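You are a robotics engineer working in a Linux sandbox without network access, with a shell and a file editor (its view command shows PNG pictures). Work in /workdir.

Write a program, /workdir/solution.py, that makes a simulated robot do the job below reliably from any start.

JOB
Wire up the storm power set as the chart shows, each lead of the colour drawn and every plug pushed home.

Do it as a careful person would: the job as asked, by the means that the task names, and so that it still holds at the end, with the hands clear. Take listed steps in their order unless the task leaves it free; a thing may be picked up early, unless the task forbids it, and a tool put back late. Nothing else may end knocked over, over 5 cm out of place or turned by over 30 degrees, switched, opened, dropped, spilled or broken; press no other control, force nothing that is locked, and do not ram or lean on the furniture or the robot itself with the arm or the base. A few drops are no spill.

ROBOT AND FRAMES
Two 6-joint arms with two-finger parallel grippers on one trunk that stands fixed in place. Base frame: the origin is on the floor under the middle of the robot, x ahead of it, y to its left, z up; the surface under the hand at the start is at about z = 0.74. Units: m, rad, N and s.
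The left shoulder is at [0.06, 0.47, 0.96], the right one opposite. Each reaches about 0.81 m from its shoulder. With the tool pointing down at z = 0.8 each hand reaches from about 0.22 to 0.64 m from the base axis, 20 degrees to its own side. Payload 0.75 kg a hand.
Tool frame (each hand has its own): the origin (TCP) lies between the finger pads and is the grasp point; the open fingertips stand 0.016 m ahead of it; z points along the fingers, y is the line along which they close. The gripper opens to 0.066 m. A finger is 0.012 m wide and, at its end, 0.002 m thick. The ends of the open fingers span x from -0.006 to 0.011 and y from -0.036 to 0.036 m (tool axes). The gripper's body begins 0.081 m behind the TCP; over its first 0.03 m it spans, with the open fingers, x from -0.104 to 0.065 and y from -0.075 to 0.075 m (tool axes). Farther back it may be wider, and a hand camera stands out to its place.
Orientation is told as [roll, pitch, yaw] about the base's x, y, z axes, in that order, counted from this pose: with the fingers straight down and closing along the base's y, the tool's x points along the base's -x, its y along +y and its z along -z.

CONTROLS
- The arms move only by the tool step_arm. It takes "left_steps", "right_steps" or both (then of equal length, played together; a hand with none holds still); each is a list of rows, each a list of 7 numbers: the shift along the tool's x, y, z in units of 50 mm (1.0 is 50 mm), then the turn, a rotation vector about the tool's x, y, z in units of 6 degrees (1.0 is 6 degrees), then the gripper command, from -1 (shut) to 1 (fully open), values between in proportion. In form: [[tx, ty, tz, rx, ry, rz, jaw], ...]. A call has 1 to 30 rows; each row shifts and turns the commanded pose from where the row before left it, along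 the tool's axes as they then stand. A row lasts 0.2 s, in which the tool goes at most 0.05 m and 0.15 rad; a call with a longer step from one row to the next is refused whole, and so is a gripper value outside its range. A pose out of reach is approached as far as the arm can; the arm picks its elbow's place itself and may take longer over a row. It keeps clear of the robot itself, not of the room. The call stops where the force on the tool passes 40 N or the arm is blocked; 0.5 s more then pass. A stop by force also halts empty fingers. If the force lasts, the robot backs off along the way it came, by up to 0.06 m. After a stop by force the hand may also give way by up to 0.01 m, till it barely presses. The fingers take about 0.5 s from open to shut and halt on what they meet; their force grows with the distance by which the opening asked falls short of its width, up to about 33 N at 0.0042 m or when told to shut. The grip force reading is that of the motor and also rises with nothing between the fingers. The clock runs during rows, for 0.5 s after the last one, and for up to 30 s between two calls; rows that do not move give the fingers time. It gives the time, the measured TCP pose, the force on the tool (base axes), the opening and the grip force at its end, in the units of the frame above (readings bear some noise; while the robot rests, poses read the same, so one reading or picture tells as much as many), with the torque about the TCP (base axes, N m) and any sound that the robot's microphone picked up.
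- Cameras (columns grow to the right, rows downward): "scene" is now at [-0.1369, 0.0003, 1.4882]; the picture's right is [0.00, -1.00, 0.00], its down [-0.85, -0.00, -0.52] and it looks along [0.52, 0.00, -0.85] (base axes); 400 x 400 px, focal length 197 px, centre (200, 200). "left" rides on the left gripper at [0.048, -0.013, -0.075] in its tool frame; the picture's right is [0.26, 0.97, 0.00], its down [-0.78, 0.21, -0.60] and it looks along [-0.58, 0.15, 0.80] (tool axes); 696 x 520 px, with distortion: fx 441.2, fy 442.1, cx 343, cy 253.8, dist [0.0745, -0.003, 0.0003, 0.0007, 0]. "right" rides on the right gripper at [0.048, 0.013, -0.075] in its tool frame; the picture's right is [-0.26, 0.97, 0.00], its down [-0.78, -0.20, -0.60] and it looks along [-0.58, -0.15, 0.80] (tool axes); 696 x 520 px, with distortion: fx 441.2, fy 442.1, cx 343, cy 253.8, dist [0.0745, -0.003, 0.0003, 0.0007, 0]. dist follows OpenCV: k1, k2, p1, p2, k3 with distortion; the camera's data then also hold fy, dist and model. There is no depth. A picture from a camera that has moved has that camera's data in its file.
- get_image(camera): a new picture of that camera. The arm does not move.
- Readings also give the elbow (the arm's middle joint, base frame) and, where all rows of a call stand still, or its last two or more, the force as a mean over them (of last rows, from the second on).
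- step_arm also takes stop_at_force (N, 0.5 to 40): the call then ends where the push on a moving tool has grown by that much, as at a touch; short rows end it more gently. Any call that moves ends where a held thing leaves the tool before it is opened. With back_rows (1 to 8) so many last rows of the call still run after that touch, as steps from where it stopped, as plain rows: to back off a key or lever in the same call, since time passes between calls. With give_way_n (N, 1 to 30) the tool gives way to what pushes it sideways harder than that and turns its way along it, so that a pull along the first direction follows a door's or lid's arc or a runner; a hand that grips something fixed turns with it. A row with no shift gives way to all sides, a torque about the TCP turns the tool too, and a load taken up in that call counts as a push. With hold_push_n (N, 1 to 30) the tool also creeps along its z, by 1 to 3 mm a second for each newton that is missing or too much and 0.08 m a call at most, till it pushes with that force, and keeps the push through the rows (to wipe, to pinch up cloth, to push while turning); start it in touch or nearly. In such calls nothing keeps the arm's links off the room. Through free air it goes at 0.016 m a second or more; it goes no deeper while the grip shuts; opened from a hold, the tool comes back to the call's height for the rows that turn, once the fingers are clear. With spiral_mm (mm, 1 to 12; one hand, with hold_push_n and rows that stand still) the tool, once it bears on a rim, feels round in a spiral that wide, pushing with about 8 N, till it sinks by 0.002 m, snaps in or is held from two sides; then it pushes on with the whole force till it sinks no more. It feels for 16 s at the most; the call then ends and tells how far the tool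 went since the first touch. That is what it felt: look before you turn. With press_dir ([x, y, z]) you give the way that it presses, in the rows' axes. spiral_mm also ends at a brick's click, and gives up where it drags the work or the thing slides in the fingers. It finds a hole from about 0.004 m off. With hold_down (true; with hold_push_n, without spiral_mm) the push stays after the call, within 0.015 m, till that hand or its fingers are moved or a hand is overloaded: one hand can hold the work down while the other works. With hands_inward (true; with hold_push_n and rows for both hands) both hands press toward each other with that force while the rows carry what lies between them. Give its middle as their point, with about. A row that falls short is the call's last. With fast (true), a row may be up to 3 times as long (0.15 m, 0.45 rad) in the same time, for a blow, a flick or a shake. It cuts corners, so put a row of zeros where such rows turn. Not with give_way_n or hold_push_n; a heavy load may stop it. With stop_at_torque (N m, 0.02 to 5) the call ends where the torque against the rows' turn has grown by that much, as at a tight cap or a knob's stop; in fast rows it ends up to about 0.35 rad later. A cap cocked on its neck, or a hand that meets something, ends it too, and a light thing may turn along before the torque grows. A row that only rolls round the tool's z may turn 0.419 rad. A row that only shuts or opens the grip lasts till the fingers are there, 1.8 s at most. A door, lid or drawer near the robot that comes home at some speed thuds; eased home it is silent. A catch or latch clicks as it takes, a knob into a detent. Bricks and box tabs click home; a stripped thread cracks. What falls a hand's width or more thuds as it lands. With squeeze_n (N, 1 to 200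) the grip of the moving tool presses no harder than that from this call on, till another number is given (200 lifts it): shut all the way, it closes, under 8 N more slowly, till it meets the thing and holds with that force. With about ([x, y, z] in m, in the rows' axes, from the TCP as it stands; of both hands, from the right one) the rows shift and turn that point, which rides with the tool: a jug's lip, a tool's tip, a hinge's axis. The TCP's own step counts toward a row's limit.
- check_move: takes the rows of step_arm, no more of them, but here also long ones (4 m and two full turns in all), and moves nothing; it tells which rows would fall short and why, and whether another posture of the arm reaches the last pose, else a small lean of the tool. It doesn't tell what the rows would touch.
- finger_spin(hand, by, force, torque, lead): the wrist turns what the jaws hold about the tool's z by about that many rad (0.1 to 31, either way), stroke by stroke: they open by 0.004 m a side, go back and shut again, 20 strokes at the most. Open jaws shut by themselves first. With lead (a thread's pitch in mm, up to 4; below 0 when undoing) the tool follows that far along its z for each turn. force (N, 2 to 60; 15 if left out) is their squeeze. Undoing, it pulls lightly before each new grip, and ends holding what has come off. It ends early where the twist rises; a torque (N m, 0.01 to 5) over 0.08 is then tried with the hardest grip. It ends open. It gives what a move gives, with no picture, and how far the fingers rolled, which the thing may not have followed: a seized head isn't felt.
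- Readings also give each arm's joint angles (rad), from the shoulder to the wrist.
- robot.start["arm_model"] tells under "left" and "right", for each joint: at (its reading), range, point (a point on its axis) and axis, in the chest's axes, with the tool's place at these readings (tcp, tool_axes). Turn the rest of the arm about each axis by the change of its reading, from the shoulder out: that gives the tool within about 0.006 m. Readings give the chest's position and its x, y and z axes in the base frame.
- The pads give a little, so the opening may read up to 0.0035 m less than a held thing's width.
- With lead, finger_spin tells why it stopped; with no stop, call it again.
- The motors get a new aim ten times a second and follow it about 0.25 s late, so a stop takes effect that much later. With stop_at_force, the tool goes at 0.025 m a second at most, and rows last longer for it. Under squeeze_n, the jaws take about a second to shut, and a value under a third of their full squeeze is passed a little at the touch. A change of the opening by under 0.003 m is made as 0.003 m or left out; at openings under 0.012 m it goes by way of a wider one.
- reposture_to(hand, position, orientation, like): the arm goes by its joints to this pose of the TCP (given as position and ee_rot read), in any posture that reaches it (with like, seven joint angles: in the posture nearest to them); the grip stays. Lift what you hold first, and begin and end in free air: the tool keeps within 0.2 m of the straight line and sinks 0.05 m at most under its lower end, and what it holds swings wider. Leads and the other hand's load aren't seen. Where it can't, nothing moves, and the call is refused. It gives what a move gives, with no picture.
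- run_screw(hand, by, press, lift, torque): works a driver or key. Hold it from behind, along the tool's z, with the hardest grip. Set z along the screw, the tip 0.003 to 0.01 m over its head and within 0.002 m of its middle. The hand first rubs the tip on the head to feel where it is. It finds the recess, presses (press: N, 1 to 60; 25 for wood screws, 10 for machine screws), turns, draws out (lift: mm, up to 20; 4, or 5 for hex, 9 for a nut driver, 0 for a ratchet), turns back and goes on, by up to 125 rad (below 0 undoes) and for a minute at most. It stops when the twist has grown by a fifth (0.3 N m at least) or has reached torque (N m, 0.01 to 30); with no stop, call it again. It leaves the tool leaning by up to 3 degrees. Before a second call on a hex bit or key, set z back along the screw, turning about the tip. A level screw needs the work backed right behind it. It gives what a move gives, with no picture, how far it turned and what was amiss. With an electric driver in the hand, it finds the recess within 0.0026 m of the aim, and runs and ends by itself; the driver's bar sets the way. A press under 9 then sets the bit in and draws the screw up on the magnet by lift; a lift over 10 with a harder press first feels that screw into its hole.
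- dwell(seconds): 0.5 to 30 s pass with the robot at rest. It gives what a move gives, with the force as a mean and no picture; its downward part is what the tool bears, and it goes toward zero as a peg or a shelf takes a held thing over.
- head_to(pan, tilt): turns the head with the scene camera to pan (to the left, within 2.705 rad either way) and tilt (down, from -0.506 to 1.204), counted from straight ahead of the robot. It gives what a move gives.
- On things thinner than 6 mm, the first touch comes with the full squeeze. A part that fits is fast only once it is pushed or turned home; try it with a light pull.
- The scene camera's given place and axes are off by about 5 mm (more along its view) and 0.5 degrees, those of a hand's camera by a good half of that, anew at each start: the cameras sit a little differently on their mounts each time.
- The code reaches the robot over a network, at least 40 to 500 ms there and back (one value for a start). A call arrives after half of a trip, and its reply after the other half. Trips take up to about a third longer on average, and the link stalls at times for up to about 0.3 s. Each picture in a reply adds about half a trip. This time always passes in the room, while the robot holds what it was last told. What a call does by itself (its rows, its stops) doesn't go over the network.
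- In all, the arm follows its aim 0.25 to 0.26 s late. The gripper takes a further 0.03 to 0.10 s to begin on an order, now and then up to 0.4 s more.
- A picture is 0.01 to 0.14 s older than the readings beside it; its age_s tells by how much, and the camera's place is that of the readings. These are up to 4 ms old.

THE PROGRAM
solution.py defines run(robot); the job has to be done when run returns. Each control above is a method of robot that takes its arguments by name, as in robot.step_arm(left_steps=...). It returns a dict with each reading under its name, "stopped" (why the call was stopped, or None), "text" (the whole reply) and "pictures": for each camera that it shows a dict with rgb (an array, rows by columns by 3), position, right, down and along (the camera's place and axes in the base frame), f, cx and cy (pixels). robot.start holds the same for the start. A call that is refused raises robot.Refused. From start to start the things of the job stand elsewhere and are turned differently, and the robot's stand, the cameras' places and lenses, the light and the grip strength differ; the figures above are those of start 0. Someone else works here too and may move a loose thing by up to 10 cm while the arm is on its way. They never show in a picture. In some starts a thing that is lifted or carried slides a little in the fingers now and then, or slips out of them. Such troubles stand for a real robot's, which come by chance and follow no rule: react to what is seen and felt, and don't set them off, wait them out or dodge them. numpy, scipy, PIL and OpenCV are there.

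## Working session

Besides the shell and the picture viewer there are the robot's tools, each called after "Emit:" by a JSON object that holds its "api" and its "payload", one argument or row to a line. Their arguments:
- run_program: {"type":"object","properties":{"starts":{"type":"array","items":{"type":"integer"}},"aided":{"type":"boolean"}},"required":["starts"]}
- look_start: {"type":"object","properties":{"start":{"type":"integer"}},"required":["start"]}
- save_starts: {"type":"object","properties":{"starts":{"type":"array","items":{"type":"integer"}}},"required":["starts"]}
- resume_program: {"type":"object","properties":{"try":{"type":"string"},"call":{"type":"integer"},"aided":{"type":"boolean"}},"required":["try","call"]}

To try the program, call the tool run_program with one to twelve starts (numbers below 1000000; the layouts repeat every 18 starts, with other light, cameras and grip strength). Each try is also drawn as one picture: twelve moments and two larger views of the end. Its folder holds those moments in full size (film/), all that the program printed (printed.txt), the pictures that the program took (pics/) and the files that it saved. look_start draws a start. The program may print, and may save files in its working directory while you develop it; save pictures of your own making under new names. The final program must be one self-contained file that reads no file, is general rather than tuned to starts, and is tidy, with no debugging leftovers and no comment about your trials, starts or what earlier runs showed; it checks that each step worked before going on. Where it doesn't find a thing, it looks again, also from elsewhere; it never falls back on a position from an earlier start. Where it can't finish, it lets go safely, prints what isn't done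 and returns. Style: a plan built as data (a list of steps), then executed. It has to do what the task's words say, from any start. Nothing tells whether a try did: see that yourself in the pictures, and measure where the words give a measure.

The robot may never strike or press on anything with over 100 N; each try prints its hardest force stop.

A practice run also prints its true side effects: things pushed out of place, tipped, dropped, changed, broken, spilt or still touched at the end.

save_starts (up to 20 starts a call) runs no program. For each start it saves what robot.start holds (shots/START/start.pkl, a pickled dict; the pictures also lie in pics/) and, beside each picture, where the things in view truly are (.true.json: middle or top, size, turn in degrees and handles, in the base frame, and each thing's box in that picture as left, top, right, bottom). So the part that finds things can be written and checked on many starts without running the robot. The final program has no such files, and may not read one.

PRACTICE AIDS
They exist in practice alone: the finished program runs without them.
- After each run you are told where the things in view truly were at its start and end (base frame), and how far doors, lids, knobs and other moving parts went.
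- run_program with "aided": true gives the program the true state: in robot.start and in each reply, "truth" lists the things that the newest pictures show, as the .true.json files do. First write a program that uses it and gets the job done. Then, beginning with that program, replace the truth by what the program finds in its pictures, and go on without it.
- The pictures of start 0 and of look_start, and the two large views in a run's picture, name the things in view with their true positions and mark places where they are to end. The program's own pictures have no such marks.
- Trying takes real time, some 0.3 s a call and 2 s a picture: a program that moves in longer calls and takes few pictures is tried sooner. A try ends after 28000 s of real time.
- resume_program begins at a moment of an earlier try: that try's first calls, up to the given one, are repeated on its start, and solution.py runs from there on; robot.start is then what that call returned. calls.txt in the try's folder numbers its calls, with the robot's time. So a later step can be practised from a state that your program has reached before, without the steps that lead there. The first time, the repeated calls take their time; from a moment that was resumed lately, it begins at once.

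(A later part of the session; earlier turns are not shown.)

```bash
cd /workdir; cat src/head.py src/b_set.py src/d_plug.py src/g_grasp.py
```

```text
from collections import namedtuple
from contextlib import suppress
from itertools import combinations, permutations

import cv2
import numpy as np
from numpy.linalg import norm
from scipy.linalg import block_diag
from scipy.spatial.transform import Rotation
from scipy.special import ndtr

# ---------------------------------------------------------------- the power set

# Row axes: origin amid the controller's sockets, x into the devices, y to the left, z up.
Socket = namedtuple("Socket", "device y colour kind")
SOCKETS = {
    "solar +": Socket("solar", 0.405, "red", "banana"),
    "solar -": Socket("solar", 0.365, "black", "banana"),
    "lamp": Socket("lamp", 0.215, "white", "barrel"),
    "SUN+": Socket("controller", 0.10, "red", "banana"),
    "SUN-": Socket("controller", 0.06, "black", "banana"),
    "LAMP": Socket("controller", 0.02, "white", "usb"),
    "FAN": Socket("controller", -0.02, "green", "barrel"),
    "BAT+": Socket("controller", -0.06, "red", "banana"),
    "BAT-": Socket("controller", -0.10, "black", "banana"),
    "fan": Socket("fan", -0.215, "green", "barrel"),
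    "battery +": Socket("battery", -0.365, "red", "banana"),
    "battery -": Socket("battery", -0.405, "black", "banana"),
}
Lead = namedtuple("Lead", "colour ends")
LEADS = [Lead("white", ("LAMP", "lamp")), Lead("black", ("SUN-", "solar -")), Lead("red", ("BAT+", "battery +")),
         Lead("green", ("FAN", "fan")), Lead("red", ("SUN+", "solar +")), Lead("black", ("BAT-", "battery -"))]
LEAD_SPAN = 0.38
SOCKET_HEIGHT = 0.04
TABLE_Z = 0.74
TABLE_SPAN = (-0.33, 0.06), (-0.62, 0.62)
PAINT = {"red": (200, 40, 35), "black": (35, 35, 35), "white": (215, 215, 210), "green": (55, 150, 65),
         "solar": (160, 162, 158), "lamp": (195, 150, 20), "controller": (40, 65, 115),
         "fan": (205, 200, 195), "battery": (45, 45, 48), "hole": (15, 15, 15)}

# Plug axes: origin amid the body's front face, x along the pin, z up.
Kind = namedtuple("Kind", "half_width pin_length pin_half_width pin_half_height")
KINDS = {"banana": Kind(0.0065, 0.016, 0.002, 0.002), "barrel": Kind(0.0065, 0.010, 0.00275, 0.00275),
         "usb": Kind(0.008, 0.009, 0.006, 0.00225)}
BODY_LENGTH, HALF_HEIGHT = 0.028, 0.0065
BODY_MIDDLE = np.array([-BODY_LENGTH / 2, 0, 0])

# One finger (tool axes, y counted from its pad).
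FINGER = np.array([[-0.007, 0, 0.017], [0.007, 0, 0.017], [-0.007, 0.003, 0.017], [0.007, 0.003, 0.017],
                   [-0.022, 0.005, -0.06], [0.027, 0.005, -0.06], [-0.022, 0.03, -0.06], [0.027, 0.03, -0.06]])

# Boxes round the devices: x from, to, y from, to, top (row axes).
DEVICES = np.array([
    [0, 0.045, 0.333, 0.437, 0.034], [0.085, 0.25, 0.28, 0.49, 0.19],
    [0, 0.07, 0.173, 0.257, 0.033], [0.002, 0.07, 0.195, 0.235, 0.13], [0.012, 0.06, 0.181, 0.249, 0.13],
    [0, 0.06, -0.124, 0.124, 0.039], [0.1, 0.35, -0.35, 0.35, 0.36],
    [0, 0.07, -0.257, -0.173, 0.033], [0.016, 0.06, -0.277, -0.153, 0.145], [0.016, 0.06, -0.26, -0.17, 0.17],
    [-0.001, 0.065, -0.462, -0.309, 0.064]])

# Boxes round the gripper's rail, wrist, cameras and camera arm: from, to along the tool's x, y, z.
HAND_BOXES = [
    [-0.03, 0.03, -0.075, 0.075, -0.105, -0.078], [-0.035, 0.035, -0.035, 0.035, -0.23, -0.105],
    [0.03, 0.065, -0.03, 0.03, -0.1, -0.072], [-0.104, -0.06, -0.025, 0.025, -0.14, -0.099],
    [-0.115, -0.104, -0.025, 0.025, -0.143, -0.12], [-0.06, -0.035, -0.025, 0.025, -0.135, -0.105]]


# ---------------------------------------------------------------- plugs

Plug = namedtuple("Plug", "colour kind T score")


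def middle(plug):
    return carry(plug.T, BODY_MIDDLE)


def ring(x, radius):
    a = np.linspace(0, 2 * np.pi, 20, endpoint=False)
    return np.c_[np.full(20, x), radius * np.cos(a), radius * np.sin(a)]


def plug_parts(colour, kind):
    """Corner points of four convex parts: body, strain relief, pin and the start of the lead.
    The shaded rim of a coloured plug doesn't show as its colour, so that looks a little smaller."""
    size, inset = KINDS[kind], 0.0 if colour == "white" else 0.0002
    bevel = 0.0027 - inset
    ball = np.vstack([ring(bevel * np.sin(a), bevel * np.cos(a)) for a in np.linspace(0, np.pi / 2, 4)])
    inner = np.sign(ball + 1e-9) * (np.array([BODY_LENGTH / 2, size.half_width, HALF_HEIGHT]) - bevel - inset)
    body = np.vstack([(ball + inner) * [end, 1, 1] for end in (-1, 1)]) + BODY_MIDDLE
    r, tip = size.pin_half_width - 0.0002, size.pin_length
    if kind == "usb":
        pin = grid([0, tip - 0.0015], [-r, r], [-size.pin_half_height, size.pin_half_height]).reshape(-1, 3)
    else:
        pin = np.vstack([ring(0, r), ring(tip - 0.003, r), ring(tip, 0.0006)])
    return [body, np.vstack([ring(-BODY_LENGTH, 0.0042 - inset), ring(-BODY_LENGTH - 0.01, 0.0028 - inset)]), pin,
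            np.vstack([ring(-BODY_LENGTH - 0.009, 0.0022), ring(-BODY_LENGTH - 0.022, 0.003)])]


PARTS = {(s.colour, s.kind): plug_parts(s.colour, s.kind) for s in SOCKETS.values()}


def likeness(view, colour):
    """Picture of how much each pixel is of this colour: about 0 on the table and 1 on a plug."""
    if colour not in view.likeness:
        r, g, b = cv2.split(view.rgb / view.grey)
        measure = {"red": lambda: (r - g) / 0.7, "green": lambda: (g - np.maximum(r, b)) / 0.35, "gold": lambda: (g - b) / 0.45,
                   "black": lambda: (1 - np.maximum(r, g)) / 0.55, "white": lambda: (np.minimum(r, g) - 1) / 0.3}
        view.likeness[colour] = measure[colour]()
    return view.likeness[colour]


def outline(view, T, parts):
    """Points on the plug's outline (plug axes), their outward normals in the picture and their parts."""
    spacing = max(1.5, 0.0008 * view.f[0] / norm(T[:3, 3] - view.T[:3, 3]))
    rims = []
    for points in parts:
        pixels = view.project(carry(T, points))
        order = cv2.convexHull(pixels.astype(np.float32), returnPoints=False)[:, 0]
        along = np.roll(pixels[order], -1, 0) - pixels[order]
        length = np.maximum(norm(along, axis=1), 1e-9)
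        rims.append((points[order], pixels[order], along[:, ::-1] * [1, -1] / length[:, None], length))
    found = []
    for part, (points, _, normals, length) in enumerate(rims[:3]):
        ends = np.cumsum(length)
        at = np.arange(spacing / 2, ends[-1], spacing)[:300]
        i = np.searchsorted(ends, at)
        points = points[i] + (np.roll(points, -1, 0) - points)[i] * (1 - (ends[i] - at) / length[i])[:, None]
        pixels, keep = view.project(carry(T, points)), np.ones(len(at), bool)
        for _, corners, outward, _ in rims[:part] + rims[part + 1:]:
            keep &= (pixels @ outward.T - np.sum(corners * outward, 1)).max(1) > 1
        found.append((points[keep], normals[i][keep], np.full(keep.sum(), part)))
    return [np.concatenate(column) for column in zip(*found)]


def colour_steps(view, plug, probes, part):
    """How much the plug's own colours fall off outward along each line of probes."""
    metal = likeness(view, "gold" if plug.kind == "banana" else "black")
    across = np.where(part[:, None] == 2, sample(metal, probes), sample(likeness(view, plug.colour), probes))
    drop = across[:, :-6] - across[:, 6:]
    return drop if plug.kind == "banana" else np.where(part[:, None] == 2, abs(drop), drop)


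def any_steps(view, plug, probes, part):
    """How much the picture changes along each line of probes: for a white plug in the hand's shadow."""
    across = np.log(sample(view.soft, probes) + 25)
    return np.tanh(norm(across[:, :-6] - across[:, 6:], axis=-1) / 0.6) * 0.8


def fit_plug(view, plug, spread, windows=(4, 3, 2, 1.2, 0.7, 0.4), steps=colour_steps):
    """Draw the plug's outline onto the edges in the picture. The spread says how far it may shift
    and turn, in its own axes; the score of the result is the share of outline that shows."""
    to_middle, spread = pose(BODY_MIDDLE), np.asarray(spread, float)

    def placed(x):
        return plug.T @ to_middle @ nudge(x) @ inverse(to_middle)

    x = np.zeros(6)
    scale = view.f[0] / norm(middle(plug) - view.T[:3, 3])
    for window in np.maximum(np.array(windows) * 0.001 * scale, 2.0):
        points, normals, part = outline(view, placed(x), PARTS[plug[:2]])
        pixels = view.project(carry(placed(x), points))
        shown = np.minimum(sample(view.free, pixels + 2 * normals), sample(view.free, pixels - 2 * normals)) > 0.9
        if shown.sum() < 0.2 * len(shown) + 10:
            return plug._replace(score=0.0)
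        hidden = np.bincount(part[~shown], minlength=3)
        points, normals, part, pixels = points[shown], normals[shown], part[shown], pixels[shown]
        offsets = np.arange(-2 * int(window) - 4, 2 * int(window) + 5) / 2
        drop, offsets = steps(view, plug, pixels[:, None] + normals[:, None] * offsets[:, None], part), offsets[3:-3]
        rows = np.arange(len(drop))
        best = (drop * np.exp(-0.5 * (offsets / window) ** 2))[:, 1:-1].argmax(1) + 1
        low, top, high = drop[rows, best - 1], drop[rows, best], drop[rows, best + 1]
        error = offsets[best] + (0.25 * (high - low) / np.maximum(2 * top - low - high, 1e-3)).clip(-0.5, 0.5)
        strength = ((top - 0.05) / 0.25).clip(0, 1)
        trust = strength * np.where((part == 2) & (plug.kind != "banana"), 0.3, 1)
        moved = view.project([carry(placed(x + step), points) for step in 1e-5 * np.eye(6)])
        J = np.sum((moved - pixels) * normals, -1).T / 1e-5
        step = np.zeros(6)
        for _ in range(3):
            weight = trust / (1 + ((error - J @ step) / (0.5 * window)) ** 2) / max(1.0, 0.3 * window) ** 2
            step = np.linalg.solve((J.T * weight) @ J + np.diag(spread ** -2), (J.T * weight) @ error - x / spread ** 2)
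        x = x + step
    agree = strength * np.exp(-0.5 * ((error - J @ step) / max(0.9, 0.0003 * scale)) ** 2)
    shares = (np.bincount(part, agree, 3) + 0.5 * hidden + 0.5) / (np.bincount(part, minlength=3) + hidden + 1)
    score = shares @ ([0.5, 0.25, 0.25] if plug.kind == "banana" else [0.6, 0.3, 0.1])
    if steps is colour_steps:
        inside = view.project(carry(placed(x), grid(np.linspace(-0.034, -0.003, 12), [-0.002, 0.002], [0])))
        filled = np.percentile(sample(likeness(view, plug.colour), inside), 70)
        score *= np.clip(filled / (0.25 if plug.colour == "white" else 0.6), 0, 1)
    return plug._replace(T=placed(x), score=score)


def right_way_round(view, plug):
    """Above zero where the lead's colour goes on behind the body rather than before it."""
    ahead = np.arange(0.003, 0.017, 0.002)
    paint, ends = likeness(view, plug.colour).clip(0, 1), []
    for places in (-BODY_LENGTH - ahead, ahead):
        points = carry(plug.T, grid(places, [-0.0012, 0.0012], [0]))
        shown = view.sees(points)
        ends.append(np.mean(np.where(shown, sample(paint, view.project(points)), 0.5)))
    return ends[0] - ends[1]


def blobs(image):
    """How much each place of a millimetre map stands out from all sides as a plug's body does,
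    and the heading, within half a turn, at which it does so most."""
    def moved(layer, by):
        return cv2.warpAffine(layer, np.array([[1, 0, -by[1]], [0, 1, -by[0]]]), layer.shape[::-1])

    soft, scores = cv2.GaussianBlur(cv2.resize(image, None, fx=0.5, fy=0.5, interpolation=cv2.INTER_AREA), (0, 0), 1.3), []
    for yaw in np.arange(12) * np.pi / 12:
        along, across = turned(yaw=yaw)[:2, :2].T / 2
        inside = (soft + moved(soft, 8 * along) + moved(soft, -8 * along)) / 3
        around = [(moved(soft, a * along + b * across) + moved(soft, c * along + d * across)) / 2
                  for a, b, c, d in ((7, 15, -7, 15), (7, -15, -7, -15), (24, 6, 24, -6), (-24, 6, -24, -6))]
        scores.append(inside - 0.5 * np.max(around, 0) - 0.5 * np.mean(around, 0))
    return np.max(scores, 0), np.argmax(scores, 0) * np.pi / 12


LYING = [0.006, 0.006, 0.002, 0.12, 0.08, 0.3]
KINDS_OF = {colour: sorted({s.kind for s in SOCKETS.values() if s.colour == colour})
            for colour in ("red", "black", "green", "white")}


def top_view(view, colour, places):
    """Likeness to the colour at places on the table, less its slow changes. Only what has that colour
    at a plug's top and at its bottom counts, and thin gaps, as from a lead lying across, are bridged."""
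    shown = sample(view.free * view.table, view.project(places)) > 0.9
    image, low, high = (np.where(shown, sample(likeness(view, colour), view.project(places + [0, 0, z])), 0)
                        .astype(np.float32) for z in (0, -0.004, 0.004))
    coarse = cv2.medianBlur((image[::4, ::4] * 50 + 128).clip(0, 255).astype(np.uint8), 13)
    ground = cv2.resize((coarse.astype(np.float32) - 128) / 50, image.shape[::-1])
    image = np.min([cv2.morphologyEx(layer, cv2.MORPH_CLOSE, disc(3)) for layer in (image, low, high)], 0)
    return np.where(shown, image - ground, 0).clip(0, 1).astype(np.float32)


def find_plugs(view, colour, places, expected=()):
    """The plugs of a colour that lie within a millimetre grid of places at the height of their axes."""
    (best, yaws), places = blobs(top_view(view, colour, places)), places[::2, ::2]
    plugs = [settle(view, plug, places[0, 0, 2]) for plug in expected if view.sees(middle(plug))]
    ahead = places[1, 0] - places[0, 0]
    for _ in range(6):
        i, j = np.unravel_index(best.argmax(), best.shape)
        if best[i, j] < 0.35:
            break
        best[max(i - 5, 0):i + 6, max(j - 5, 0):j + 6] = 0
        yaw = yaws[i, j] + np.arctan2(ahead[1], ahead[0])
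        guesses = [Plug(colour, KINDS_OF[colour][0], pose(places[i, j], turned(yaw=yaw + flip)) @ pose(-BODY_MIDDLE), 0)
                   for flip in (0, np.pi)]
        if all(norm(places[i, j] - middle(plug)) > 0.013 or plug.score < 0.75 for plug in plugs):
            fits = [fit_plug(view, guess, LYING, (4, 3, 1.5)) for guess in guesses]
            fits.sort(key=lambda fit: -fit.score - 0.2 * right_way_round(view, fit))
            for fit in fits:
                if fit.score > 0.25:
                    plugs.append(settle(view, fit, places[i, j, 2]))
                    if plugs[-1].score > 0.75:
                        break
    return distinct(plugs)


def distinct(plugs):
    """The plausible fits, and of those that overlap the best."""
    plugs = sorted((plug for plug in plugs if plug.score > 0.55), key=lambda plug: -plug.score)
    return [plug for k, plug in enumerate(plugs) if all(norm(middle(plug) - middle(p)) > 0.012 for p in plugs[:k])]


def settle(view, plug, height):
    """The best fit of any kind of this colour, starting from lying flat near the plug's pose."""
    eye = view.T[:3, 3]
    flat = pose(eye + (middle(plug) - eye) * (height - eye[2]) / (middle(plug) - eye)[2], turned(yaw=heading(plug.T)))
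    best = plug._replace(score=0.0)
    for slide in (0, 0.005, -0.005):
        for kind in KINDS_OF[plug.colour]:
            guess = Plug(plug.colour, kind, flat @ pose([slide, 0, 0] - BODY_MIDDLE), 0)
            best = max(best, fit_plug(view, guess, LYING), key=lambda fit: fit.score)
        if best.score > 0.8:
            break
    return best


# ---------------------------------------------------------------- choosing a grasp

# The hand's tilt toward the pin, its lean sideways and its turn from the pin's heading.
Grasp = namedtuple("Grasp", "hand tilt lean turn")
TILTS = (0.35, 0.43, 0.27, 0.5, 0.2, 0.57, 0.12, 0.64)
HOVER = pose([0, 0, -0.08])
RELAY_COST = {"banana": 2.0, "barrel": 2.0, "usb": 3.0}


def grip_pose(tilt, lean=0.0, turn=0.0, width=2 * HALF_HEIGHT):
    """Pose of the tool in the axes of a lying plug, with the fingertips just over the table."""
    T = tool_pose(BODY_MIDDLE - [0.001, 0, 0], tilt, turn, lean)
    tips = grid([-0.006, 0.006], [-width / 2, width / 2], [0.016]).reshape(-1, 3) @ T[:3, :3].T
    return T @ pose([0, 0, (HALF_HEIGHT - 0.0005 + tips[:, 2].min()) / -T[2, 2]])


def opening_for(kind):
    return 2 * KINDS[kind].half_width + 0.016


def lying_at(point, yaw):
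    return pose(point, turned(yaw=yaw)) @ pose(-BODY_MIDDLE)


def lying_flat(T):
    return lying_at(carry(T, BODY_MIDDLE), heading(T))


def cheapest(*options):
    return min(options, key=lambda option: option[0])


class Planner(Cell):
    """Which hand is to hold a plug in which way. Options are rated by a cost; inf if impossible."""

    def strain(self, hand, poses, width, but=None):
        """Cost of the tool's poses near the limits of the arm and near the devices."""
        cost = 0.0
        for T in poses:
            q = self.joints(hand, T)
            if q is None:
                return np.inf
            cost = max(cost, 2 * max(0.6 - q[2], 0) + 3 * max(0.3 - q[4], 0))
        room = min(self.clearance(T, width, but) for T in poses)
        return cost + 100 * max(0.009 - room, 0) if room > 0.003 else np.inf

    def grasp_cost(self, grasp, T, kind):
        tool = lying_flat(T) @ grip_pose(*grasp[1:])
        askew = 2 * abs(grasp.lean) + 4 * grasp.lean ** 2 + 2.5 * abs(np.sin(grasp.turn))
        return askew + self.strain(grasp.hand, [tool, tool @ HOVER], opening_for(kind))

    def best_roll(self, hand, held, name):
        """Cost and roll about the pin with which a plug, held so in the tool's axes, best goes in."""
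        kind, best = SOCKETS[name].kind, (np.inf, 0.0)
        for roll in (0,) if kind == "usb" else (0, 0.15, -0.15, 0.3, -0.3, 0.45, -0.45, 0.6, -0.6):
            if 1.5 * abs(roll) < best[0]:
                poses = [self.cal.socket(name) @ pose(place, turned(roll)) @ inverse(held)
                         for place in ([0, 0, 0], [-0.055, 0, 0], [-0.065, 0, 0.04])]
                cost = 1.5 * abs(roll) + self.strain(hand, poses, 2 * KINDS[kind].half_width + 0.008, name)
                best = cheapest(best, (cost, roll))
        return best

    def holds(self, name):
        """The hands and tilts with which the socket can be served, with their costs."""
        options = [(2 * abs(tilt - TILTS[0]) + self.best_roll(hand, inverse(grip_pose(tilt)), name)[0], hand, tilt)
                   for hand in self.hands.values() for tilt in TILTS]
        return sorted((option for option in options if option[0] < np.inf), key=lambda option: option[0])

    def best_lean(self, hand, tilt, turn, T, kind, limit=np.inf):
        """Cost and grasp, with the lean and the slight turn that suit a plug lying at T best."""
        best = limit, None
        for skew in (0, 0.3, -0.3):
            for lean in (0, 0.1, -0.1, 0.2, -0.2, 0.3, -0.3, 0.45, -0.45):
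                if 2 * abs(lean) + 4 * lean ** 2 + 2.5 * abs(np.sin(skew)) < best[0]:
                    grasp = Grasp(hand, tilt, lean, turn + skew)
                    best = cheapest(best, (self.grasp_cost(grasp, T, kind), grasp))
        return best if best[1] else (np.inf, None)

    def direct_grasp(self, T, kind, holds, limit=np.inf):
        """Cost and grasp for a plug lying at T that serves to plug it in."""
        best = np.inf, None
        for cost, hand, tilt in holds:
            more, grasp = self.best_lean(hand, tilt, 0.0, T, kind, min(best[0], limit) - cost)
            best = cheapest(best, (cost + more, grasp))
        return best

    def best_place(self, grasp, kind, places, limit=np.inf, leans=(0, 0.2, -0.2)):
        """Cost, pose and grasp for laying a plug, held by the grasp, at one of the rated places."""
        best = limit, None, None
        for cost, T in places:
            for lean in leans:
                if cost + 2 * abs(lean) + 4 * lean ** 2 < best[0]:
                    held = Grasp(grasp.hand, grasp.tilt, lean, np.pi * round(grasp.turn / np.pi))
                    best = cheapest(best, (cost + self.grasp_cost(held, T, kind), T, held))
        return best if best[2] else (np.inf, None, None)

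    def relay_grasp(self, T, kind, places):
        """Cost and grasp for a plug lying at T that serves to lay it down at one of the places."""
        best = np.inf, None
        for turn in (0, np.pi):
            for tilt in (0.2, 0.0, 0.4, -0.2, 0.6):
                for hand in self.hands.values():
                    cost, grasp = self.best_lean(hand, tilt, turn, T, kind, best[0])
                    if grasp:
                        cost += 0.3 * abs(tilt - 0.2) + 0.1 * turn
                        best = cheapest(best, (cost + self.best_place(grasp, kind, places, best[0] - cost)[0], grasp))
        return best
```

```bash
cd /workdir; cat dev/tap.py dev/lg.sh dev/sub.py dev/lib.py dev/t39.py dev/v1.py dev/v2.py dev/e8.py
```

```text
import pickle as _pk, time as _tm
_N=[0]
def _put(o):
    with open('tap.pkl','ab') as f: _pk.dump(o,f)
def note(tag,**k):
    if 'view' in k: k['view']={a:b for a,b in vars(k['view']).items() if a not in('rgb','soft','free','table','likeness')}
    _put(dict(tag=tag,n=_N[0],**k))
def say(*a):
    with open('log.txt','a') as f: print('[%d]'%_N[0],*a,file=f)
np.set_printoptions(precision=2,suppress=True,linewidth=200)
class Tap:
    def __init__(s,r):
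        s.r=r; s.start=r.start; s.Refused=r.Refused; s.truth=r.start.get('truth'); note('start',reply={k:v for k,v in r.start.items() if k!='pictures'})
    def __getattr__(s,m):
        def f(**k):
            try: r=getattr(s.r,m)(**k)
            except s.Refused as e: say('REFUSED',m,e); raise
            _N[0]+=1; s.truth=r.get('truth',s.truth)
            note('call',m=m,k=k,reply={a:b for a,b in r.items() if a!='pictures'},cpu=_tm.process_time()); return r
        return f
#!/bin/bash
# lg.sh run start from to
awk -F'[][]' -v a=${3:-0} -v b=${4:-99999} '($2>=a && $2<=b)' /workdir/runs/$1_start$2/log.txt | grep -v "^\[[0-9]*\]   \(at\|held\|socket\|push\|enter\|for\)\|\] down \[\|=====" | sed 's/array(//g; s/Lead(colour=//; s/  */ /g' | cut -c1-${W:-130}
def sub(f,a,b):
    f='/workdir/src/'+f if '/' not in f else f
    s=open(f).read(); assert s.count(a)==1,(f,a,s.count(a)); open(f,'w').write(s.replace(a,b))
def between(f,a,b,new):
    f='/workdir/src/'+f if '/' not in f else f
    s=open(f).read(); assert s.count(a)==1,(f,a,s.count(a)); i=s.index(a); j=len(s) if b is None else s.index(b,i+1); open(f,'w').write(s[:i]+new+s[j:])
import pickle,time,glob,json,sys,os
os.environ['OPENBLAS_NUM_THREADS']='1'
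for _f in ['/workdir/src/head.py']+sorted(glob.glob('/workdir/src/[a-y]_*.py')): exec(compile(open(_f).read(),_f,'exec'))
np.set_printoptions(precision=2,suppress=True,linewidth=170)
def start_of(n): return pickle.load(open(f'/workdir/shots/{n}/start.pkl','rb'))
def show(ims,cols=2,name='a',gamma=0.8):
    ims=[np.ascontiguousarray((255*(np.clip(i,0,255)/255.)**gamma).astype('uint8')) for i in ims]
    while len(ims)%cols: ims.append(ims[0]*0)
    cv2.imwrite(f'/workdir/v/{name}.png',np.vstack([np.hstack(ims[j:j+cols]) for j in range(0,len(ims),cols)])[:,:,::-1])
def tap(run):
    out=[]
    with open(f'/workdir/runs/{run}/tap.pkl','rb') as f:
        while True:
            try: out.append(pickle.load(f))
            except Exception: break
    files=sorted([f for f in glob.glob(f'/workdir/runs/{run}/pics/*.png') if not os.path.basename(f).startswith('000')],key=lambda f:int(os.path.basename(f).split('_')[0]))
    F=dict(zip([e['n'] for e in out if e['tag']=='call' and e['m']=='get_image'],files))
    for e in out: e['file']=F.get(e['n'])
    return out
def getview(run,e):
    v=View.__new__(View); v.__dict__.update(e['view']); v.n=e['n']; v.likeness={}
    v.rgb=cv2.imread(e['file'])[:,:,::-1].astype('float32'); v.free=np.ones(v.rgb.shape[:2],'float32'); v.soft=cv2.GaussianBlur(v.rgb,(0,0),0.8)
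    for f in fingers(FINGER,v.width): v.hide(carry(v.tool,f),3)
    return v
def cell(cal):
    c=Cell.__new__(Cell); c.cal=cal; c.greys={}; c.plugged=set(); return c
def getcal(T,upto=None):
    e=[e for e in T if e['tag']=='look']; cal=Calibration({h:Chain(T[0]['reply'],h) for h in('left','right')},e[0]['row'])
    cal.x=[e for e in T if e['tag'] in('look','sockets') and (upto is None or e['n']<=upto)][-1]['x']; return cal
def replace(v,cal): v.tool=cal.tool(v.hand,v.q); v.T=cal.camera(v.hand,v.q,v.mount); return v
def draw(im,v,p,col=(0,255,255),k=1,o=(0,0)):
    P,n,_=outline(v,p.T,PARTS[p[:2]])
    for u in ((v.project(carry(p.T,P))-o+.5)*k-.5).round().astype(int):
        if 0<=u[0]<im.shape[1] and 0<=u[1]<im.shape[0]: im[u[1],u[0]]=col
def crop(v,p,size=160,span=0.035,text=''):
    u=v.project(middle(p)); r=span*441/norm(middle(p)-v.T[:3,3]); k=size/(2*r); o=u-r
    im=cv2.warpAffine(v.rgb,np.array([[k,0,(.5-o[0])*k-.5],[0,k,(.5-o[1])*k-.5]]),(size,size),flags=cv2.INTER_CUBIC); draw(im,v,p,k=k,o=o)
    im=im[::-1,::-1].copy(); cv2.putText(im,text,(1,11),0,.38,(255,255,0)); return im
def looks(run):
    T=tap(run); L={e['n']:e for e in T if e['tag']=='look'}; return T,L
def hcrop(v,p=None,size=(300,330),k=1.5,text='',extra=None):
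    c=v.project(carry(v.tool,[-0.006,0,0.008])); o=c-np.array(size)/k/2
    im=cv2.warpAffine(v.rgb,np.array([[k,0,(.5-o[0])*k-.5],[0,k,(.5-o[1])*k-.5]]),size,flags=cv2.INTER_CUBIC)
    if p is not None: draw(im,v,p,k=k,o=o)
    if extra is not None:
        for u in ((v.project(extra)-o+.5)*k-.5).round().astype(int):
            if 0<=u[0]<im.shape[1] and 0<=u[1]<im.shape[0]: im[u[1],u[0]]=(255,0,255)
    im=im[::-1,::-1].copy(); cv2.putText(im,text,(1,11),0,.42,(255,255,0)); return im
def plot(rows,W=1500,H=150,name='a'):
    out=[]
    for series in rows:
        im=np.full((H,W,3),255,'uint8'); lo=min(np.nanmin(s) for s in series); hi=max(np.nanmax(s) for s in series)+1e-9
        Y=lambda y:int(H-6-(y-lo)/(hi-lo)*(H-12)); st=10**np.floor(np.log10(hi-lo)); st=st if (hi-lo)/st>3 else st/2
        for g in np.arange(np.ceil(lo/st)*st,hi,st): cv2.line(im,(30,Y(g)),(W,Y(g)),(215,215,215)); cv2.putText(im,'%g'%round(g,6),(0,Y(g)+4),0,.35,(0,0,0))
        for s,c in zip(series,[(200,0,0),(0,0,200),(0,150,0),(0,0,0),(200,0,200),(0,160,160)]):
            P=np.array([[35+i*(W-40)/max(len(s)-1,1),Y(y)] for i,y in enumerate(s)]).astype('int32'); cv2.polylines(im,[P],False,c)
            for p in P: cv2.circle(im,tuple(map(int,p)),1,c,-1)
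        im[-1]=0; out.append(im)
    cv2.imwrite(f'/workdir/v/{name}.png',np.vstack(out))
import re,sys,glob,numpy as np
np.set_printoptions(precision=1,suppress=True,linewidth=200)
def vec(s): return [np.array([float(x) for x in m.split()]) for m in re.findall(r'\[([-\d\. e+]+)\]',s)]
for f in sorted(glob.glob(f'/workdir/runs/{sys.argv[1]}_start*/log.txt')):
    st=f.split('start')[1].split('/')[0]; k=0; cur=None; out=[]
    for l in open(f):
        n=int(l[1:l.index(']')]); l=l[l.index(']')+1:]
        if l.startswith('   for'): name=l.split('for ')[1].split(' cost')[0]; roll=l.split('roll ')[1].strip(); k=0
        if l.startswith(' near'): hand=l.split()[1][0]; tilt=vec(l)[0][0]
        if l.startswith('   held'): hs=l.split()[1]
        if l.startswith('   at -29'): ss='-'
        if l.startswith('   socket'): ss=l.split()[1]
        if l.startswith('   at -16'): t16=vec(l)[0]
        if l.startswith('   at -6'): t6=vec(l)[0]
        if l.startswith('   enter'): k+=1; cur=[st,n,name,hand,tilt,roll,k,hs,ss,t16[1:],t6,vec(l)[0],[]]
        if l.startswith('   push'): cur[-1].append((l.split()[1],vec(l)[0][0]))
        if cur and (l.startswith('   seated') or 'MISSED' in l or 'TROUBLE' in l):
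            res='ok' if 'seated' in l else 'MISS' if 'MISS' in l else 'TROUBLE'
            if k==1 and (res!='ok' or len(sys.argv)>2): print(*cur[:-1],' '.join('%s:%.0f'%p for p in cur[-1]),res)
            out.append(res[0] if k>1 else ' '+res[0]); cur=None
    print('==',st,''.join(out))
# v1.py run:n,n,.. run:n.. -> montage of looks with found plugs
from lib import *
ims=[]; k=float(os.environ.get('K',0.62))
for a in sys.argv[1:]:
    run,ns=a.split(':'); run=run.replace('s','_start') if 'start' not in run else run; T,L=looks(run)
    for n in map(int,ns.split(',')):
        n=max(m for m in L if m<=n); v=getview(run,L[n]); im=v.rgb.copy()
        for e in T:
            if e['n']==n and e['tag']=='found':
                for p in e['plugs']: draw(im,v,Plug(*p))
                if 'wanted' in e: cv2.circle(im,tuple(map(int,v.project(middle(Plug(*e['wanted']))))),5,(255,0,255),-1)
        im=cv2.resize(im[::-1,::-1],None,fx=k,fy=k,interpolation=cv2.INTER_AREA); cv2.putText(im,'%s %d'%(run,n),(2,14),0,.5,(255,255,0)); ims.append(im)
show(ims,int(os.environ.get('C',3)))
# v2.py run:n,.. -> for each enter-call n: last line-up look and pushed look, cropped round the tip
from lib import *
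ims=[]
def tipcrop(v,c,k=3.2,size=(250,300)):
    o=v.project(c)-np.array(size)/k/2+[0,8]
    im=cv2.warpAffine(v.rgb,np.array([[k,0,(.5-o[0])*k-.5],[0,k,(.5-o[1])*k-.5]]),size,flags=cv2.INTER_CUBIC); return im,o,k
for a in sys.argv[1:]:
    run,ns=a.split(':'); run=run.replace('s','_start'); T,L=looks(run)
    for n in map(int,ns.split(',')):
        e=[e for e in T if e['tag']=='lined' and e['n']<=n][-1]; held=Plug(*e['held'])
        for m in (max(m for m in L if m<=n),min(m for m in L if m>n)):
            v=getview(run,L[m]); p=held._replace(T=v.tool@held.T); im,o,k=tipcrop(v,(tip_of(p)+e['socket'][:3,3])/2)
            if os.environ.get('D','1')=='1':
                draw(im,v,p,k=k,o=o)
                for r in (0.0025,0.01056):
                    for u in ((v.project(carry(e['socket'],ring(0,r)))-o+.5)*k-.5).round().astype(int): cv2.circle(im,tuple(map(int,u)),1,(255,0,255),-1)
            im=im[::-1,::-1].copy(); cv2.putText(im,'%s %d %s'%(run[9:],m,e['name']),(1,11),0,.42,(255,255,0)); ims.append(im)
show(ims,6,gamma=0.6)
def run(robot):
    robot=Tap(robot); hand=Hand(robot,'right'); ch=hand.chain
    P=lambda x: tool_pose([0.36+x,-0.3,0.92],0.35)
    hand.anchor(ch.solve(P(0)))
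    for tag,step,rows,rest,opt in (('A',3,1,0,{}),('B',3,1,1,{}),('C',3,3,1,{}),('D',1,1,0,{}),('E',0,1,0,{}),('F',3,1,0,dict(stop_at_force=30)),('G',3,1,5,{}),('H',0.3,1,0,{})):
        hand.play([ch.solve(P(-0.02))]); hand.play([ch.solve(P(0.02))]); x=0.02
        for k in range(14):
            d=P(0)[0,:3]*step*1e-3/rows/0.05; x+=step*1e-3
            hand.take(robot.step_arm(right_steps=[[*d.tolist(),0,0,0,1]]*rows+[[0,0,0,0,0,0,1]]*rest,**opt)); hand.aim=ch.solve(P(x))
            say(tag,gap(ch.forward(hand.q),P(x))*1e3,(hand.aim-hand.q)*1e3); note('x',t=tag,g=gap(ch.forward(hand.q),P(x))*1e3,l=(hand.aim-hand.q)*1e3)
```

```bash
cd /workdir; cat src/a_geom.py; sed -n 1,238p src/c_view.py
```

```text
# ---------------------------------------------------------------- rigid poses (4 x 4)

def rot(vector):
    return cv2.Rodrigues(np.asarray(vector, float))[0]


def rotvec(R):
    return Rotation.from_matrix(R).as_rotvec()


def cross(a, b):
    return np.array([a[1] * b[2] - a[2] * b[1], a[2] * b[0] - a[0] * b[2], a[0] * b[1] - a[1] * b[0]])


def pose(p=(0, 0, 0), R=np.eye(3)):
    T = np.eye(4)
    T[:3, :3], T[:3, 3] = R, p
    return T


def nudge(x):
    """Pose from a shift and a rotation vector."""
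    return pose(x[:3], rot(x[3:6]))


def turned(roll=0.0, pitch=0.0, yaw=0.0):
    return rot([0, 0, yaw]) @ rot([0, pitch, 0]) @ rot([roll, 0, 0])


def inverse(T):
    return pose(-T[:3, 3] @ T[:3, :3], T[:3, :3].T)


def carry(T, points):
    return np.asarray(points, float) @ T[:3, :3].T + T[:3, 3]


def shifted(T, by):
    return pose(T[:3, 3] + by, T[:3, :3])


def gap(A, B):
    """Shift and rotation vector, in base axes, that take B to A."""
    return np.r_[A[:3, 3] - B[:3, 3], rotvec(A[:3, :3] @ B[:3, :3].T)]


def blend(A, B, part):
    d = gap(B, A) * part
    return pose(A[:3, 3] + d[:3], rot(d[3:]) @ A[:3, :3])


def squared_up(M):
    u, _, vt = np.linalg.svd(M)
    return u @ vt


def wrap(angle):
    return (angle + np.pi) % (2 * np.pi) - np.pi


def heading(T):
    return np.arctan2(T[1, 0], T[0, 0])


DOWN = np.diag([-1.0, 1.0, -1.0])


def tool_pose(p, tilt=0.0, yaw=0.0, roll=0.0):
    """Fingers down, their tips swung by tilt toward yaw, the hand leaning sideways by roll."""
    return pose(p, turned(roll, 0, yaw) @ rot([0, -tilt, 0]) @ DOWN)


# ---------------------------------------------------------------- kinematics

JOINTS = [0, 1, 3, 4, 5, 6]


class Chain:
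    """One arm's joints: waist, shoulder, elbow and a wrist whose three axes meet."""

    def __init__(self, start, hand):
        model = start["arm_model"][hand]
        chest = pose(start["chest position"], squared_up(np.array(start["chest axes"]).T))
        self.zero = np.array(model["at"], float)[JOINTS]
        self.limits = np.array(model["range"], float)[JOINTS]
        self.points = carry(chest, model["point"])[JOINTS]
        axes = np.array(model["axis"], float)[JOINTS] @ chest[:3, :3].T
        self.axes = axes / np.linalg.norm(axes, axis=1, keepdims=True)
        self.tool = chest @ pose(model["tcp"], squared_up(np.array(model["tool_axes"]).T))
        self.wrist = carry(inverse(self.tool), self.points[4])

    def forward(self, q, jacobian=False):
        R, t, points, axes = np.eye(3), np.zeros(3), [], []
        for point, axis, angle in zip(self.points, self.axes, q - self.zero):
            points.append(R @ point + t)
            axes.append(R @ axis)
            R = R @ rot(axis * angle)
            t = points[-1] - R @ point
        T = pose(t, R) @ self.tool
        if not jacobian:
            return T
        return T, np.vstack([cross(np.transpose(axes), (T[:3, 3] - points).T), np.transpose(axes)])

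    def refine(self, T, q, rounds=4, damping=1e-7):
        """Joint angles near q that give the pose T."""
        weight = np.array([1, 1, 1, 0.2, 0.2, 0.2])
        for _ in range(rounds):
            now, J = self.forward(q, True)
            J = J * weight[:, None]
            q = q + np.linalg.solve(J.T @ J + damping * np.eye(6), J.T @ (gap(T, now) * weight))
        return q

    def solve(self, T):
        """Joint angles for T with the elbow up and the wrist bent down; None out of reach."""
        def angle(axis, a, b):
            return np.arctan2(axis @ cross(a, b), a @ b - (a @ axis) * (b @ axis))

        a, (_, shoulder, elbow, _, wrist, _) = self.axes, self.points
        upper, fore, goal = elbow - shoulder, wrist - elbow, carry(T, self.wrist) - shoulder
        cosine = (goal @ goal - upper @ upper - fore @ fore) / (2 * norm(upper) * norm(fore))
        if abs(cosine) > 0.995:
            return None
        d = np.zeros(6)
        d[0] = angle(a[0], wrist - shoulder, goal)
        d[2] = np.arccos(cosine) - angle(a[2], upper, fore)
        d[1] = angle(a[1], upper + rot(a[2] * d[2]) @ fore, rot(-a[0] * d[0]) @ goal)
        rest = (rot(a[0] * d[0]) @ rot(a[1] * d[1]) @ rot(a[2] * d[2])).T @ T[:3, :3] @ self.tool[:3, :3].T
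        last = rest @ a[5]
        d[3] = angle(a[3], a[5], last)
        d[4] = angle(a[4], a[5], rot(-a[3] * d[3]) @ last)
        d[5] = angle(a[5], a[4], (rot(a[3] * d[3]) @ rot(a[4] * d[4])).T @ rest @ a[4])
        return wrap(self.zero + d)

    def margin(self, q):
        return min(np.min(q - self.limits[:, 0]), np.min(self.limits[:, 1] - q))


# ---------------------------------------------------------------- pictures

class View:
    """One picture with its lens; T is the camera's pose in the base frame."""

    def __init__(self, picture):
        self.rgb = np.asarray(picture["rgb"], np.float32)
        self.soft = cv2.GaussianBlur(self.rgb, (0, 0), 0.8)
        self.size = np.array(self.rgb.shape[1::-1])
        self.f = np.array([picture["f"], picture.get("fy", picture["f"])])
        self.centre = np.array([picture["cx"], picture["cy"]])
        self.dist = np.array(picture.get("dist", np.zeros(5)), float)
        axes = np.array([picture["right"], picture["down"], picture["along"]], float).T
        self.T = self.read = pose(picture["position"], squared_up(axes))
        self.free, self.likeness = np.ones(self.rgb.shape[:2], np.float32), {}

    def project(self, points):
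        c = (np.asarray(points, float) - self.T[:3, 3]) @ self.T[:3, :3]
        xy = c[..., :2] / np.maximum(c[..., 2:], 1e-3)
        x, y = xy[..., 0], xy[..., 1]
        r = np.minimum(x * x + y * y, 4)
        k1, k2, p1, p2, _ = self.dist
        skew = np.stack([2 * p1 * x * y + p2 * (r + 2 * x * x), p1 * (r + 2 * y * y) + 2 * p2 * x * y], -1)
        return (xy * (1 + k1 * r + k2 * r * r)[..., None] + skew) * self.f + self.centre

    def rays(self, pixels):
        """Directions through the pixels, in base axes."""
        goal = (np.asarray(pixels, float) - self.centre) / self.f
        flat = cv2.undistortPoints(goal.reshape(-1, 1, 2), np.eye(3), self.dist).reshape(goal.shape)
        return np.concatenate([flat, np.ones_like(flat[..., :1])], -1) @ self.T[:3, :3].T

    def hull(self, points):
        """Mask of the convex body with these corners; what lies behind the lens is cut off."""
        depth = (points - self.T[:3, 3]) @ self.T[:3, 2] - 0.012
        i, j = np.nonzero(np.outer(depth > 0, depth <= 0))
        cuts = points[i] + (points[j] - points[i]) * (depth[i] / (depth[i] - depth[j]))[:, None]
        points = np.vstack([points[depth > 0], cuts])
        mask = np.zeros(self.rgb.shape[:2], np.uint8)
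        if len(points) > 2:
            local = carry(inverse(self.T), points)
            ring = cv2.convexHull((local[:, :2] / local[:, 2:]).astype(np.float32))[:, 0]
            ring = np.linspace(ring, np.roll(ring, -1, 0), 16, axis=1).reshape(-1, 2)
            outline = self.project(carry(self.T, np.c_[ring, np.ones(len(ring))]))
            cv2.fillPoly(mask, [outline.round().astype(np.int32)], 1)
        return mask

    def hide(self, points, margin):
        self.free = self.free * (1 - cv2.dilate(self.hull(points), disc(margin)))

    def sees(self, points):
        return sample(self.free, self.project(points)) > 0.9


def disc(radius):
    return cv2.getStructuringElement(cv2.MORPH_ELLIPSE, (2 * radius + 1, 2 * radius + 1))


def sample(image, pixels):
    """The image's values at any array of pixels; zero outside it."""
    flat = pixels.reshape(-1, 2).clip(-9, 9999).astype(np.float32)
    padded = np.vstack([flat, np.zeros((-len(flat) % 256, 2), np.float32)]).reshape(-1, 256, 2)
    values = cv2.remap(image, padded, None, cv2.INTER_LINEAR).reshape((-1,) + image.shape[2:])
    return values[:len(flat)].reshape(pixels.shape[:-1] + image.shape[2:])


def grid(*spans):
    return np.stack(np.meshgrid(*spans, indexing="ij"), -1)


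# ---------------------------------------------------------------- sockets

def socket_zones(yz, kind, blur):
    """Shares of hole, coloured disc, white rims and device face at points of a socket's face."""
    r = norm(yz, axis=-1)
    if kind == "usb":
        hole = np.maximum(abs(yz[..., 0]) - 0.0068, abs(yz[..., 1]) - 0.003)
    else:
        hole = r - (0.0025 if kind == "banana" else 0.00325)
    a, b, c, d = (ndtr(edge / blur) for edge in (hole, hole - 0.0005, r - 0.01056, r - 0.01157))
    return np.stack([1 - a, b - c, a - b + c - d, d], -1)


def spot_socket(view, socket, guess, reach):
    """Best match of the socket's look on the face within reach of the guess, with its score."""
    step, half = 0.0007, 19
    span = np.arange(-int(reach / step) - half, int(reach / step) + half + 1) * step
    yz = grid(span, span)
    pixels = view.project(carry(guess, np.concatenate([0 * yz[..., :1], yz], -1)))
    face = np.sqrt(cv2.GaussianBlur(sample(view.rgb, pixels), (0, 0), 0.7))
    inner = np.arange(-half, half + 1) * step
    paints = np.array([PAINT[name] for name in ("hole", socket.colour, "white", socket.device)])
    look = np.sqrt(socket_zones(grid(inner, inner), socket.kind, 0.0006) @ paints).astype(np.float32)
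    score = cv2.matchTemplate(face, look, cv2.TM_CCOEFF_NORMED)
    i, j = np.unravel_index(score.argmax(), score.shape)
    return guess @ pose([0, span[i + half], span[j + half]]), score[i, j]


def fit_socket(view, socket, guess, spread):
    """Fit the socket's rings to the pixels. Gives its pose, that pose's covariance (shift, pitch
    and yaw in its own axes) and the share of the picture's variance explained; None if unseen."""
    rim = view.project(carry(guess, grid([0], [-0.018, 0.018], [-0.018, 0.018]).reshape(-1, 3)))
    low, high = rim.min(0).astype(int).clip(0), np.minimum(rim.max(0).astype(int), view.size)
    if min(high - low) < 10:
        return None
    window = np.s_[low[1]:high[1], low[0]:high[0]]
    rays = view.rays(grid(np.arange(low[1], high[1]), np.arange(low[0], high[0]))[..., ::-1])

    def placed(x):
        return guess @ pose(x[:3], rot([0, x[3], x[4]]))

    def on_face(x, rays):
        T = placed(x)
        eye, along = carry(inverse(T), view.T[:3, 3]), rays @ T[:3, :3]
        return eye[1:] - along[..., 1:] * (eye[0] / along[..., :1])

    x, steps, spread = np.zeros(6), np.array([2e-5] * 3 + [1e-3] * 2 + [0.02]), np.r_[spread, 0.3]
    for smooth in (2.5, 1.2, 0, 0):
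        r = norm(on_face(x, rays), axis=-1)
        used = (r < (0.015 if smooth > 2 else 0.013)) & (view.free[window] > 0.5)
        if used.sum() < 150:
            return None
        pixel = np.maximum(np.hypot(*np.gradient(r))[used], 1e-5)
        seen = (cv2.GaussianBlur(view.rgb[window], (0, 0), smooth) if smooth else view.rgb[window])[used]
        weight, used_rays = np.ones(len(seen)), rays[used]

        def zones(x):
            return socket_zones(on_face(x, used_rays), socket.kind, pixel * np.hypot(smooth, 0.7 * np.exp(x[5])))

        for _ in range(3):
            B = zones(x)
            to_paints = np.linalg.solve((B.T * weight) @ B + 1e-3 * np.eye(4), B.T * weight)
            paints = to_paints @ seen
            error = seen - B @ paints
            J = np.stack([(zones(x + s) - B) @ paints / s.sum() for s in np.diag(steps)], -1).reshape(len(B), -1)
            J = (J - B @ (to_paints @ J)).reshape(-1, 3, 6)
            weight = 1 / (1 + (norm(error, axis=1) / 25) ** 2)
            Jw = (J * weight[:, None, None]).reshape(-1, 6) / 20 ** 2
            H = Jw.T @ J.reshape(-1, 6) + np.diag(spread ** -2)
            x = x + np.linalg.solve(H, Jw.T @ error.ravel() - x / spread ** 2)
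    return placed(x), np.linalg.inv(H)[:5, :5], 1 - np.sum(error ** 2) / np.sum((seen - seen.mean(0)) ** 2)


def find_row(view):
    """Rough pose of the row of devices in the scene picture: the blue controller, with the yellow
    lamp to its left. None if they don't show."""
    tint = view.rgb / (view.rgb.sum(-1, keepdims=True) + 30)
    tint = tint - np.median(tint, (0, 1))
    blue = ((tint[..., 2] - tint[..., 0]) / 0.2).clip(0, 1)
    yellow = ((tint[..., 1] - tint[..., 2]) / 0.2).clip(0, 1)
    across = np.linspace(-0.115, 0.115, 12)
    parts = [(blue, 1, grid([0.01, 0.03, 0.05], across, [0.035])),
             (blue, 1, grid([0], across, [-0.025, 0.025])),
             (blue, -1, grid([-0.02], across, [-SOCKET_HEIGHT])),
             (blue, -1, grid([0.02], [-0.155, 0.155], [-0.02, 0.02])),
             (yellow, 1, grid([0], SOCKETS["lamp"].y + np.array([-0.025, 0, 0.025]), [-0.02, 0.02]))]
    places = grid(np.arange(0.3, 0.75, 0.005), np.arange(-0.35, 0.35, 0.005), [TABLE_Z + SOCKET_HEIGHT]).reshape(-1, 3)
    score = sum(sign * np.mean([sample(image, view.project(places + p)) for p in points.reshape(-1, 3)], 0)
                for image, sign, points in parts)
    return pose(places[score.argmax()]) if score.max() > 1.2 else None


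# ---------------------------------------------------------------- calibration

class Calibration:
    """Where the row stands, and how far each arm's joints and camera are from their readings,
    fitted to all the sockets seen so far."""

    ROW = [0.03, 0.03, 0.003, 0.06]
    ARM = [0.015] * 3 + [0.05] * 3 + [0.003] * 3 + [0.006] * 3 + [0.004] + [0.002] * 3

    def __init__(self, chains, row):
        self.chains, self.first_row, self.sightings = chains, row, []
        self.spread = np.r_[self.ROW, self.ARM, self.ARM]
        self.x = np.zeros(len(self.spread))
        self.parts = {"left": np.s_[4:20], "right": np.s_[20:36]}

    def row(self, x=None):
        x = self.x if x is None else x
        return self.first_row @ pose(x[:3], turned(yaw=x[3]))

    def socket(self, name, x=None):
        return self.row(x) @ pose([0, SOCKETS[name].y, 0])

    def table(self):
        return self.row()[2, 3] - SOCKET_HEIGHT

    def tool(self, hand, q, x=None):
        """True pose of the tool at the joint readings q."""
        own = (self.x if x is None else x)[self.parts[hand]]
        return shifted(self.chains[hand].forward(q + own[:6]), own[13:16])

    def joints(self, hand, T):
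        """Joint readings at which the tool truly has the pose T; None out of reach."""
        own = self.x[self.parts[hand]]
        q = self.chains[hand].solve(shifted(T, -own[13:16]))
        return None if q is None else q - own[:6]

    def camera(self, hand, q, mount, x=None):
        return self.tool(hand, q, x) @ mount @ nudge((self.x if x is None else x)[self.parts[hand]][6:12])

    def add(self, view, found):
        """Take in the sockets found in a view: name -> (pose, covariance)."""
        seen = [(name, inverse(view.T) @ T, C + np.diag([3e-4, 2e-4, 2e-4, 0.005, 0.005]) ** 2)
                for name, (T, C) in found.items()]
        shared = np.vstack([self.sway(T, view) for T, _ in found.values()])
        noise = block_diag(*[C for _, _, C in seen]) + shared @ shared.T
        self.sightings.append((view.hand, view.q, view.mount, seen, np.linalg.inv(np.linalg.cholesky(noise))))
        for _ in range(3 if len(self.sightings) < 8 else 1):
            self.improve()

    @staticmethod
    def sway(T, view):
        """How the unmodelled play of the arm in one view shows in a socket's measured pose."""
        lever = (T[:3, 3] - view.tool[:3, 3]) @ T[:3, :3]
        J = np.eye(6)
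        J[:3, 3:] = np.cross(np.eye(3), lever).T
        return J[[0, 1, 2, 4, 5]] * ([0.0007] * 3 + [0.005] * 3)

    def misfit(self, sighting, x):
        hand, q, mount, seen, whiten = sighting
        camera, errors = self.camera(hand, q, mount, x), []
        for name, T, _ in seen:
            T = inverse(self.socket(name, x)) @ camera @ shifted(T, T[:3, 3] * x[self.parts[hand]][12])
            errors += [*T[:3, 3], -T[2, 0], T[1, 0]]
        return whiten @ errors

    def improve(self):
        H, g = np.diag(self.spread ** -2), self.x / self.spread ** 2
        for sighting in self.sightings:
            error = self.misfit(sighting, self.x)
            J = np.zeros((len(error), len(self.x)))
            for i in np.r_[0:4, self.parts[sighting[0]]]:
                J[:, i] = (self.misfit(sighting, self.x + 1e-5 * np.eye(len(self.x))[i]) - error) / 1e-5
            weight = 1 / (1 + np.mean(error ** 2) / 9) if len(self.sightings) > 4 else 1
            H, g = H + weight * J.T @ J, g + weight * J.T @ error
        self.x = self.x - np.linalg.solve(H, g)
```

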